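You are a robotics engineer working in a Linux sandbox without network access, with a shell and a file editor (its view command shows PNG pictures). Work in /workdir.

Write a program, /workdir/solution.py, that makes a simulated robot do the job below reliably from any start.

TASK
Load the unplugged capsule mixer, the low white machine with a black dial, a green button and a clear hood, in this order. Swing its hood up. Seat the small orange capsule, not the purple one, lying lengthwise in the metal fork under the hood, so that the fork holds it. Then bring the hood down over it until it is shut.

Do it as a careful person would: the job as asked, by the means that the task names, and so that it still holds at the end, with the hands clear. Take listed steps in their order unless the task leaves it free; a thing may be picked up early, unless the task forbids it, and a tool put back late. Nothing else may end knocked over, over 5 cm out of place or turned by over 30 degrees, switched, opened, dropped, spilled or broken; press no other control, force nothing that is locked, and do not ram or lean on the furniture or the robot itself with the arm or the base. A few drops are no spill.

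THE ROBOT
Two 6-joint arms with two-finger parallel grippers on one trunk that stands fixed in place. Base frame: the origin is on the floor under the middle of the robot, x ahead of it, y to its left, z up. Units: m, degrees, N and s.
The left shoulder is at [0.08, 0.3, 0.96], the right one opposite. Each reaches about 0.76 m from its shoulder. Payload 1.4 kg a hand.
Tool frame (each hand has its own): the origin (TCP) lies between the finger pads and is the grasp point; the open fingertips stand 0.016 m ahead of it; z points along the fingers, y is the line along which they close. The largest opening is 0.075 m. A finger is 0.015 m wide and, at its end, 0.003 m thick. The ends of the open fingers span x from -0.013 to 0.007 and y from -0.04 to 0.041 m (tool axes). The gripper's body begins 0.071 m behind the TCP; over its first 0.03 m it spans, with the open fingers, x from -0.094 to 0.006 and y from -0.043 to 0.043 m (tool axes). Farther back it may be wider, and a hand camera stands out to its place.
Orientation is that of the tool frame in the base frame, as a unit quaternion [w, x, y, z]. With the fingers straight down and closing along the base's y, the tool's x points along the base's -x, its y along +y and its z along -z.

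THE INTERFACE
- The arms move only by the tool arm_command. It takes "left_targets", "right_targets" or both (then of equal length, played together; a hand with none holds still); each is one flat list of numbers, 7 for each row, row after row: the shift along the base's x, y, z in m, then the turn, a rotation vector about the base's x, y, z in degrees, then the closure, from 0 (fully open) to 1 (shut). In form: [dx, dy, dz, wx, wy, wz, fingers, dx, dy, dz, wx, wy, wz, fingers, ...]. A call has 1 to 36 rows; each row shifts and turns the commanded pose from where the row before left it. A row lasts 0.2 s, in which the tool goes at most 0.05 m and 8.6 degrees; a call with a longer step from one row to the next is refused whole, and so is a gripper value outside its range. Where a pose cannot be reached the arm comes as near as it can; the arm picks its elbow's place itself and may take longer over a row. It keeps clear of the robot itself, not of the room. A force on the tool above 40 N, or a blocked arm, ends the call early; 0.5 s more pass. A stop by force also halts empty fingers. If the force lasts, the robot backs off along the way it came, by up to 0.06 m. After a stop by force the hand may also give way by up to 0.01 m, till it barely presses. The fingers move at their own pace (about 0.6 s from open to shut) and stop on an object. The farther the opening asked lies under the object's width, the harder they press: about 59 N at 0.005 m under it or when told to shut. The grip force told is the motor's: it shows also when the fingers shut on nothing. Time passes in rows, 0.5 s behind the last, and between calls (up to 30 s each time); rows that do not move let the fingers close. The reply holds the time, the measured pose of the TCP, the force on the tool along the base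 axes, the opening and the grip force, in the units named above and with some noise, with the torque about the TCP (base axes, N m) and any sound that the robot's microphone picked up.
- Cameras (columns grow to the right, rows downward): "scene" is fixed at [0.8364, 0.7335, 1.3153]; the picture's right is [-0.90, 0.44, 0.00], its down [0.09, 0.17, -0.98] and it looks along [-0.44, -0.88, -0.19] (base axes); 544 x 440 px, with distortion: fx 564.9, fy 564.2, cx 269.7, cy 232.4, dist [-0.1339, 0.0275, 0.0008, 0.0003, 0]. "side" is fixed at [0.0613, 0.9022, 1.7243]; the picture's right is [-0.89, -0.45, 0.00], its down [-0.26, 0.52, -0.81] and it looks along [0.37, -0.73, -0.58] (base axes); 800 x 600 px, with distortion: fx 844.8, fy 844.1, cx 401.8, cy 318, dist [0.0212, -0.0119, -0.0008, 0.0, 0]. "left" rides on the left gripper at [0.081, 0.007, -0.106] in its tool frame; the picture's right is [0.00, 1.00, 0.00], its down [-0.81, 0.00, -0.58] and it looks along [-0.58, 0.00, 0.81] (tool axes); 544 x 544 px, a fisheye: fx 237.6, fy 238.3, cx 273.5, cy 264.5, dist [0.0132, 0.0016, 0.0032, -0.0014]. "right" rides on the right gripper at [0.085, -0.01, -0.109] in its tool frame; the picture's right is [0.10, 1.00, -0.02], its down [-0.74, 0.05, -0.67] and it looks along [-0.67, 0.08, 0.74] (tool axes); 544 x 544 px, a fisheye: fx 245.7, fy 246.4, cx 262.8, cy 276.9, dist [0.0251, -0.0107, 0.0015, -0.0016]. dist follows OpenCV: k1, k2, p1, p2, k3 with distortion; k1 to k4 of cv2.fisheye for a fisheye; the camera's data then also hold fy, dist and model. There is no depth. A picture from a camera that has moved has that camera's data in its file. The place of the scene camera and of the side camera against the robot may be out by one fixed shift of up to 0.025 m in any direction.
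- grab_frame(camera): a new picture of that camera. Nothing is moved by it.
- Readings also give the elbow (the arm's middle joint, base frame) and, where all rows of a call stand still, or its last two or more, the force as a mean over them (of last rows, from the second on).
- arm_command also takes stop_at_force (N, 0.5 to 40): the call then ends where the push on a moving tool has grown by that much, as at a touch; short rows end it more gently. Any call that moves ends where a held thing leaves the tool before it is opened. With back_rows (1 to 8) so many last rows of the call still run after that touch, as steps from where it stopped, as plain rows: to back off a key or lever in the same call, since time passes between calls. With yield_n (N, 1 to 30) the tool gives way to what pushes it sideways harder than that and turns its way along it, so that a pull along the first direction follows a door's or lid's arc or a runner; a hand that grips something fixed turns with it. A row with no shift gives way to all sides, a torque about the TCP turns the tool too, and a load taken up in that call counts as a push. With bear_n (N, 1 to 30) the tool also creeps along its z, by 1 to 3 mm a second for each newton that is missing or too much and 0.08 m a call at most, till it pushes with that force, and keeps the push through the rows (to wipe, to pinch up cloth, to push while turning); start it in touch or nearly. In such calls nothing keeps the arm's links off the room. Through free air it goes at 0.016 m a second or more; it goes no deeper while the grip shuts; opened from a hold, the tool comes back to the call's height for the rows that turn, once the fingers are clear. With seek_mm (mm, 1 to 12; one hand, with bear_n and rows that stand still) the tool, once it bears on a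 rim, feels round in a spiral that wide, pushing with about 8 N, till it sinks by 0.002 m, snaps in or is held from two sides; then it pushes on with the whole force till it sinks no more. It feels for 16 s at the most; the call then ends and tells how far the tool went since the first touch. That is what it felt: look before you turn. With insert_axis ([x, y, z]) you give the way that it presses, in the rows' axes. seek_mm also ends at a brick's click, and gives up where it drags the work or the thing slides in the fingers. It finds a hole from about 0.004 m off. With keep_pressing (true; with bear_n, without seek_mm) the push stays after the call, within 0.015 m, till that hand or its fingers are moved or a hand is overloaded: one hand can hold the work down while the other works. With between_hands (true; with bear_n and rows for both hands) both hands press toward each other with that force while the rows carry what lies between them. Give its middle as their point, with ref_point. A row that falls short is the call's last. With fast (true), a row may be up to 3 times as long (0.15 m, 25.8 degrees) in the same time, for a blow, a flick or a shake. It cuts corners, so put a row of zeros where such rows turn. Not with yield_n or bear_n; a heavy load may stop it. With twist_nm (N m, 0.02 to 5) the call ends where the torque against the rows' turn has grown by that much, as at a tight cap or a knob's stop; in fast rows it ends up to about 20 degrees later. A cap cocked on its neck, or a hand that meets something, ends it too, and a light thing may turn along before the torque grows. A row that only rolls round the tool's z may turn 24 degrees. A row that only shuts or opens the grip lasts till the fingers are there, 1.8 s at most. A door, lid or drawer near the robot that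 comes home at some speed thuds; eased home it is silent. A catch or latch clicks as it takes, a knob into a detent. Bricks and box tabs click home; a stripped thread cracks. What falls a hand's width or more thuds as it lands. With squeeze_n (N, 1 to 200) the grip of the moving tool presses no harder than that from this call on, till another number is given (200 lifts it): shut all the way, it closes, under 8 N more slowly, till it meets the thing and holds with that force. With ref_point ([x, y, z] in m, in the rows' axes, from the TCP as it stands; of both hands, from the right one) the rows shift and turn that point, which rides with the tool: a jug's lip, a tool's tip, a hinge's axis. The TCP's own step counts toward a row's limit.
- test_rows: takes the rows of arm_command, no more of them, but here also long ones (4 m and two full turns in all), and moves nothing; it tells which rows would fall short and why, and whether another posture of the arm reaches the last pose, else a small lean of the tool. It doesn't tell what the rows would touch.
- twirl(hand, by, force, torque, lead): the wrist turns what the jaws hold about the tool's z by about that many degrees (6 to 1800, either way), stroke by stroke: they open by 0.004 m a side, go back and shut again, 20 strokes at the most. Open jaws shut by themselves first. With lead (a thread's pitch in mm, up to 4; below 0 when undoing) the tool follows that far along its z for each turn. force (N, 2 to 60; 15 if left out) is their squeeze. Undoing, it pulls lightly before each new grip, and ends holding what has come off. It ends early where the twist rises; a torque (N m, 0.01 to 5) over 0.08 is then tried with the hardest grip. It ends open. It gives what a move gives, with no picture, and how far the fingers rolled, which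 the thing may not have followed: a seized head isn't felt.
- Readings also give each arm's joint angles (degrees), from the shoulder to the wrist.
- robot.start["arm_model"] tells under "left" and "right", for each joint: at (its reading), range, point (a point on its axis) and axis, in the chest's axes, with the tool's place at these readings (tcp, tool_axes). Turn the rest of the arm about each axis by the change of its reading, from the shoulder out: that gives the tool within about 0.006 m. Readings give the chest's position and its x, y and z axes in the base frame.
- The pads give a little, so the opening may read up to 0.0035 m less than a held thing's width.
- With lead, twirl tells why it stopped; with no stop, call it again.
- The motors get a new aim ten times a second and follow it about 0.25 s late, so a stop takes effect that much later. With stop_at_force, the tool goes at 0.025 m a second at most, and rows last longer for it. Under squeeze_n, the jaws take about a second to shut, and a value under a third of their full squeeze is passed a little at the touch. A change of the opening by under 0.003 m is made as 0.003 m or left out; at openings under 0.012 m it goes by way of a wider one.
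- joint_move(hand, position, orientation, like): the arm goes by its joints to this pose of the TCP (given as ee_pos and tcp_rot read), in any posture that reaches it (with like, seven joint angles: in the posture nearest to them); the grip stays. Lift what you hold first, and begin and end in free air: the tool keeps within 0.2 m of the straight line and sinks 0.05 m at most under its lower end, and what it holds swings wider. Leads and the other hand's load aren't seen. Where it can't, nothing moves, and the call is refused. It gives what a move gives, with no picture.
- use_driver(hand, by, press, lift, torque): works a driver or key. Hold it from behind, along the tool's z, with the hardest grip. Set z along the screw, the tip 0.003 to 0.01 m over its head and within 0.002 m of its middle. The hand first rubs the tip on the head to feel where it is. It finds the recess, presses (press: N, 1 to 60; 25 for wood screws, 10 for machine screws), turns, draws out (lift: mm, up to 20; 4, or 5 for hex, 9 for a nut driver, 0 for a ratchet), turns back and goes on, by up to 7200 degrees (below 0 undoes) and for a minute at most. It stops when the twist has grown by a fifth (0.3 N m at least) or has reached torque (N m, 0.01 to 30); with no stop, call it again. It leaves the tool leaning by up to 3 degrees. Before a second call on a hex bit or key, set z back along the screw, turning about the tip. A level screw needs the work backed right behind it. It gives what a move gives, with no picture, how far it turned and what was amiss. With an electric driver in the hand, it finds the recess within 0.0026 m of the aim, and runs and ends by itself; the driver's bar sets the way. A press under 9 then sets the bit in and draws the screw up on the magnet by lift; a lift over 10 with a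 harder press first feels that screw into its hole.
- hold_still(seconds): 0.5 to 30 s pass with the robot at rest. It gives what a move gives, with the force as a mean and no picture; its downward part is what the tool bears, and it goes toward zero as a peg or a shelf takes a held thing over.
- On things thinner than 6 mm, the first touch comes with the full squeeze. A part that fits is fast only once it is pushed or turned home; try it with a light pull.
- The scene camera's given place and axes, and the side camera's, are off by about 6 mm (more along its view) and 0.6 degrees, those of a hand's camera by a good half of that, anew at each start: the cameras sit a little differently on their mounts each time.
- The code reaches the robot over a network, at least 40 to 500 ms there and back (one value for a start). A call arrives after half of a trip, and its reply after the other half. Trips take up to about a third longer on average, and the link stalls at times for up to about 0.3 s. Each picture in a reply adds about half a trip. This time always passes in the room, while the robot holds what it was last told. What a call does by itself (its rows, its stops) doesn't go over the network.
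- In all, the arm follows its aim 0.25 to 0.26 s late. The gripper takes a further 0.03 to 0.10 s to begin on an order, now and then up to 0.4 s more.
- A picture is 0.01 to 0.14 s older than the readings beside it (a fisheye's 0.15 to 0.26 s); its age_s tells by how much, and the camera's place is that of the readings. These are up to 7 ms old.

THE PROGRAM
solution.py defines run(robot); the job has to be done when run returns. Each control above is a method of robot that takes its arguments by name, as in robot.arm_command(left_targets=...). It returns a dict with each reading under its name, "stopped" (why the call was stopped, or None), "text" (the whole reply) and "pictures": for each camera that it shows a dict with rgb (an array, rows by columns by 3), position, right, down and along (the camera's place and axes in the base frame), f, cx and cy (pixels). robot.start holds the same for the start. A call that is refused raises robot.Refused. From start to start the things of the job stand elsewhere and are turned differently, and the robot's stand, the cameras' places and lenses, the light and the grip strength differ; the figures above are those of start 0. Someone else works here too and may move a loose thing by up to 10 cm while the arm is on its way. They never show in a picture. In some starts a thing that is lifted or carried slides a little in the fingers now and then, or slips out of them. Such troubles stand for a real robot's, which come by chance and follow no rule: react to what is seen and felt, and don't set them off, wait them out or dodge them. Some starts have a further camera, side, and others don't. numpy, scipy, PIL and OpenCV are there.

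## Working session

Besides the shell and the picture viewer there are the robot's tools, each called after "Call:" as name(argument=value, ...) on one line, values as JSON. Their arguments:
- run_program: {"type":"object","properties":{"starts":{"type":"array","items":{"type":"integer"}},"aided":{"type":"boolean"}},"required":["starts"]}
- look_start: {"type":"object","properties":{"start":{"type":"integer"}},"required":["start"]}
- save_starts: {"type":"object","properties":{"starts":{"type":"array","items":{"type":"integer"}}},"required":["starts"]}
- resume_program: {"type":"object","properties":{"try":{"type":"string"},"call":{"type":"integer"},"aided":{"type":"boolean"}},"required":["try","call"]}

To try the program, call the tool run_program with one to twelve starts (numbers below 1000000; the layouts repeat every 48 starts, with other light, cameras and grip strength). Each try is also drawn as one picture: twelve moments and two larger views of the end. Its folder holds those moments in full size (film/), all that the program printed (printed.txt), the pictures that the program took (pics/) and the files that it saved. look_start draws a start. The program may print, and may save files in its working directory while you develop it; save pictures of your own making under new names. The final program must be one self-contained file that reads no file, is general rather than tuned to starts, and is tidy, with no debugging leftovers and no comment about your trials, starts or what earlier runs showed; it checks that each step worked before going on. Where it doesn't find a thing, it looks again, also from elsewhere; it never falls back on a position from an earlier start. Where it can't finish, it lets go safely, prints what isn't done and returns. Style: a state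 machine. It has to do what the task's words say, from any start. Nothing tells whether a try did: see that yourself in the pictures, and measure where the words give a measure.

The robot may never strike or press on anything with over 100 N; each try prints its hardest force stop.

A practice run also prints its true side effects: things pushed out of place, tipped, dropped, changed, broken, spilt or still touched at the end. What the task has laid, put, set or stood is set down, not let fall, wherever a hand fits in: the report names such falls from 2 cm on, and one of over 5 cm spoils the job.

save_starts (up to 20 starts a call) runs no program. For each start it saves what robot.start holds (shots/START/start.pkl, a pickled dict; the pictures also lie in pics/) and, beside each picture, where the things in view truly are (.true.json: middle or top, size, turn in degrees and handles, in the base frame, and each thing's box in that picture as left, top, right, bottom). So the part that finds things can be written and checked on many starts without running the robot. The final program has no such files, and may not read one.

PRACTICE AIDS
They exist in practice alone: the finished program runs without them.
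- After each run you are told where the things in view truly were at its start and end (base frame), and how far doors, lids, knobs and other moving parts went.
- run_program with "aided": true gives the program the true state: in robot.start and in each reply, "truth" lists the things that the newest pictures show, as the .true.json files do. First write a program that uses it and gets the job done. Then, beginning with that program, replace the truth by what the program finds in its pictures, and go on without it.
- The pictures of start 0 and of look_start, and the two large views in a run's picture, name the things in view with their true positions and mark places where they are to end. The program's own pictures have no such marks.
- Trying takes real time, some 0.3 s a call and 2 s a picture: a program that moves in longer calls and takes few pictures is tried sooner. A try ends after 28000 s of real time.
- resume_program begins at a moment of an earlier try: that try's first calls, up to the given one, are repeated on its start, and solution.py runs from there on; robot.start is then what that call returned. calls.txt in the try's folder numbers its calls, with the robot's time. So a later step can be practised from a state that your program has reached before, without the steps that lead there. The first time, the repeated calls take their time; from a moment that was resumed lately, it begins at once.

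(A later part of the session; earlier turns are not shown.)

View /workdir/pics/seated_sheet.png

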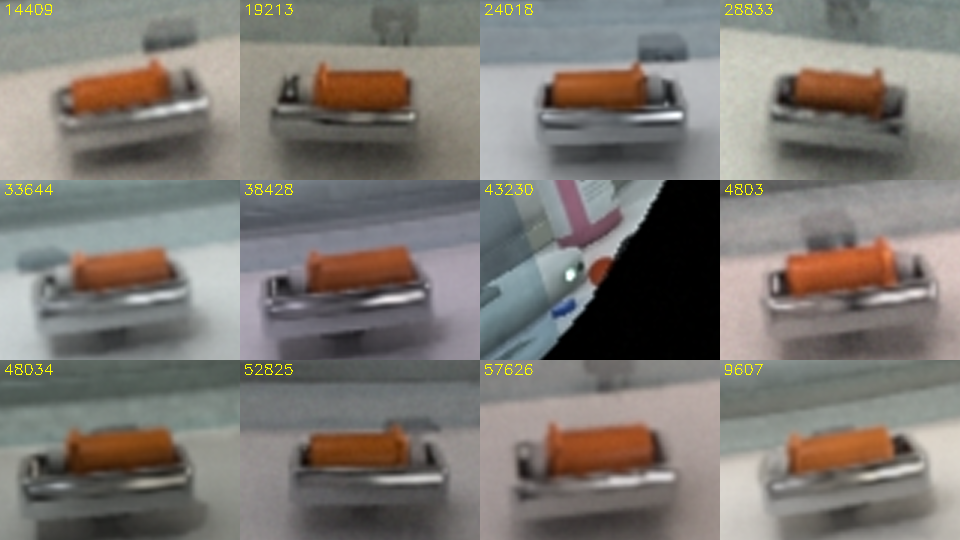

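View /workdir/runs/020_start43230/film.png

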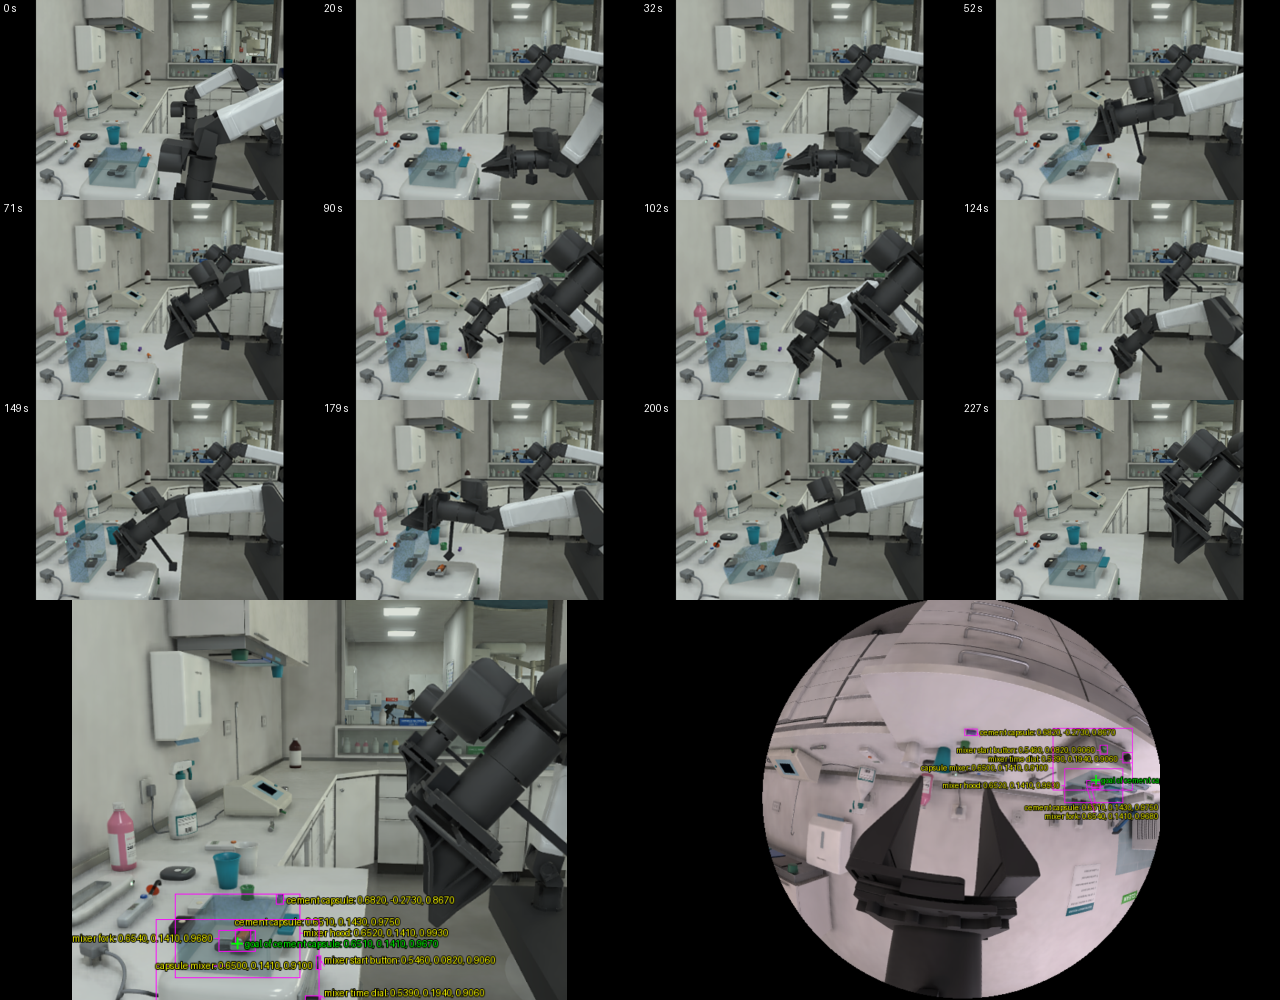

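```bash
cd /workdir && ls runs/020_start43230/pics/*.png | tail -8; python3 - <<'E'
import glob,cv2,numpy as np
fs=sorted(glob.glob('runs/020_start43230/pics/*left*.png'))[-6:]
t=[]
for f in fs:
    im=cv2.imread(f)[130:400,140:410]
    im=cv2.resize(im[::-1,::-1],(500,500),interpolation=cv2.INTER_CUBIC).copy()
    cv2.putText(im,f.split('/')[-1],(5,20),0,.6,(0,255,255),1)
    t.append(im)
cv2.imwrite('pics/check_43230.png',np.vstack([np.hstack(t[:3]),np.hstack(t[3:])]))
E
tail -30 runs/020_start43230/calls.txt | cut -c1-220
```

```text
runs/020_start43230/pics/129_left.png
runs/020_start43230/pics/131_left.png
runs/020_start43230/pics/133_left.png
runs/020_start43230/pics/136_left.png
runs/020_start43230/pics/138_left.png
runs/020_start43230/pics/152_left.png
runs/020_start43230/pics/154_left.png
runs/020_start43230/pics/178_left.png
121 186.6 s arm_command
122 187.9 s arm_command
123 189.1 s arm_command
124 191.1 s arm_command
125 192.5 s arm_command
126 192.6 s grab_frame
127 194.5 s arm_command
128 194.6 s grab_frame
129 197.1 s arm_command
130 198.1 s arm_command
131 199.9 s arm_command
132 201.7 s arm_command
133 203.4 s arm_command
134 204.6 s arm_command
135 205.9 s arm_command
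136 207.1 s arm_command
137 208.4 s arm_command
138 209.6 s arm_command
139 211.0 s arm_command
140 212.2 s arm_command
141 213.5 s arm_command
142 214.8 s arm_command
143 216.0 s arm_command
144 217.3 s arm_command
145 219.3 s arm_command
146 220.6 s arm_command
147 222.2 s arm_command
148 224.0 s arm_command
149 224.2 s grab_frame
150 227.2 s arm_command
```

View /workdir/pics/check_43230.png

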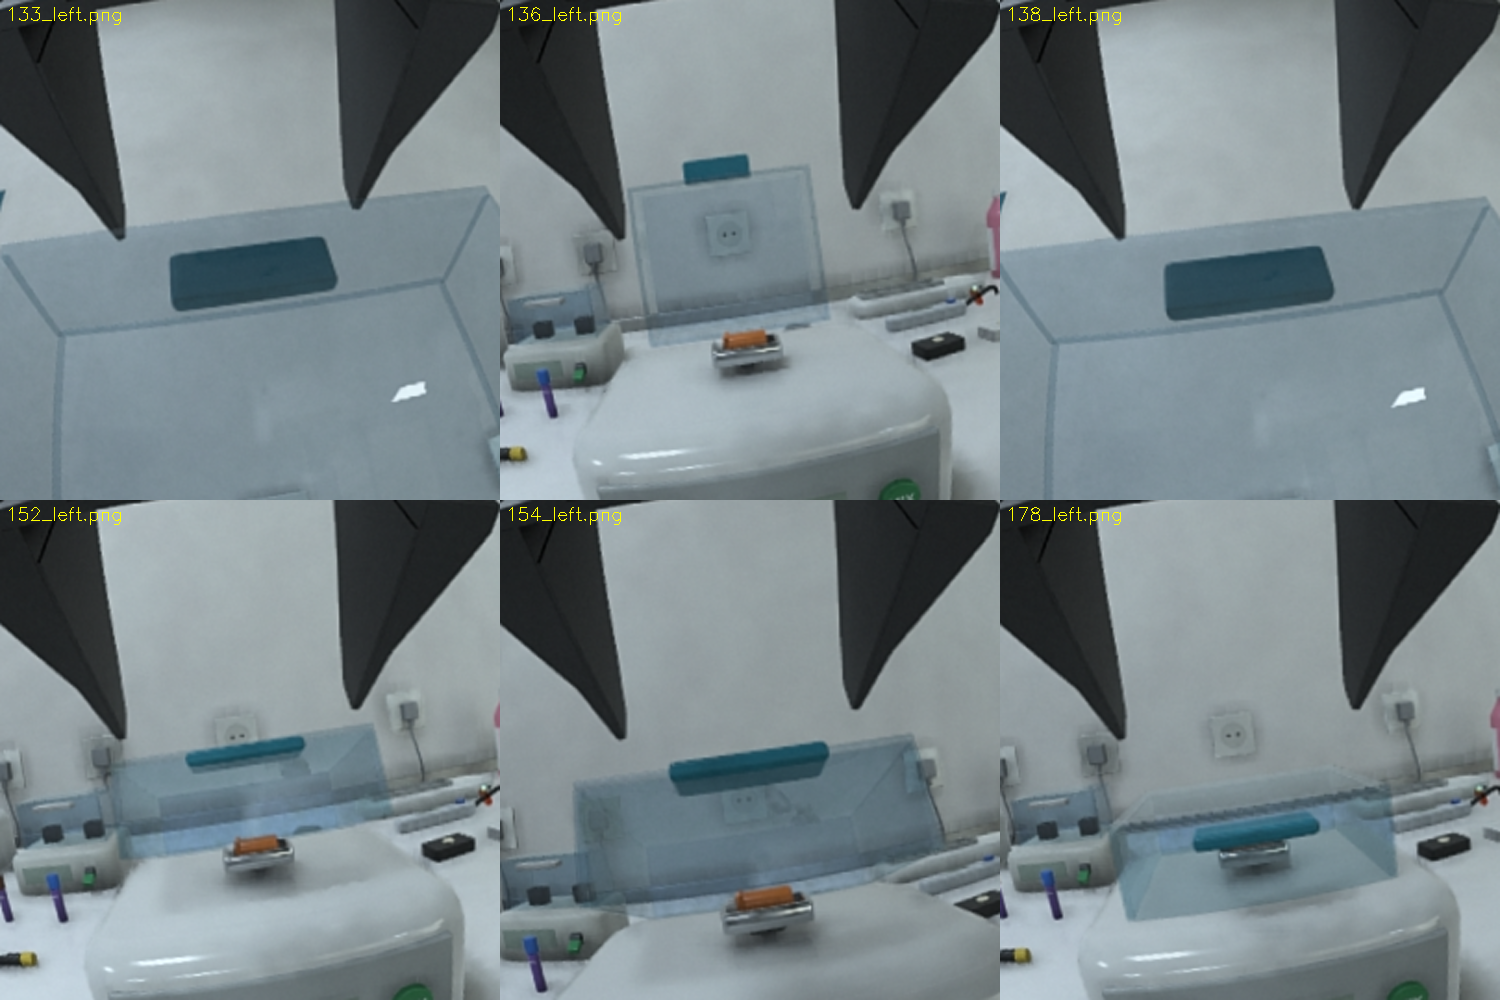

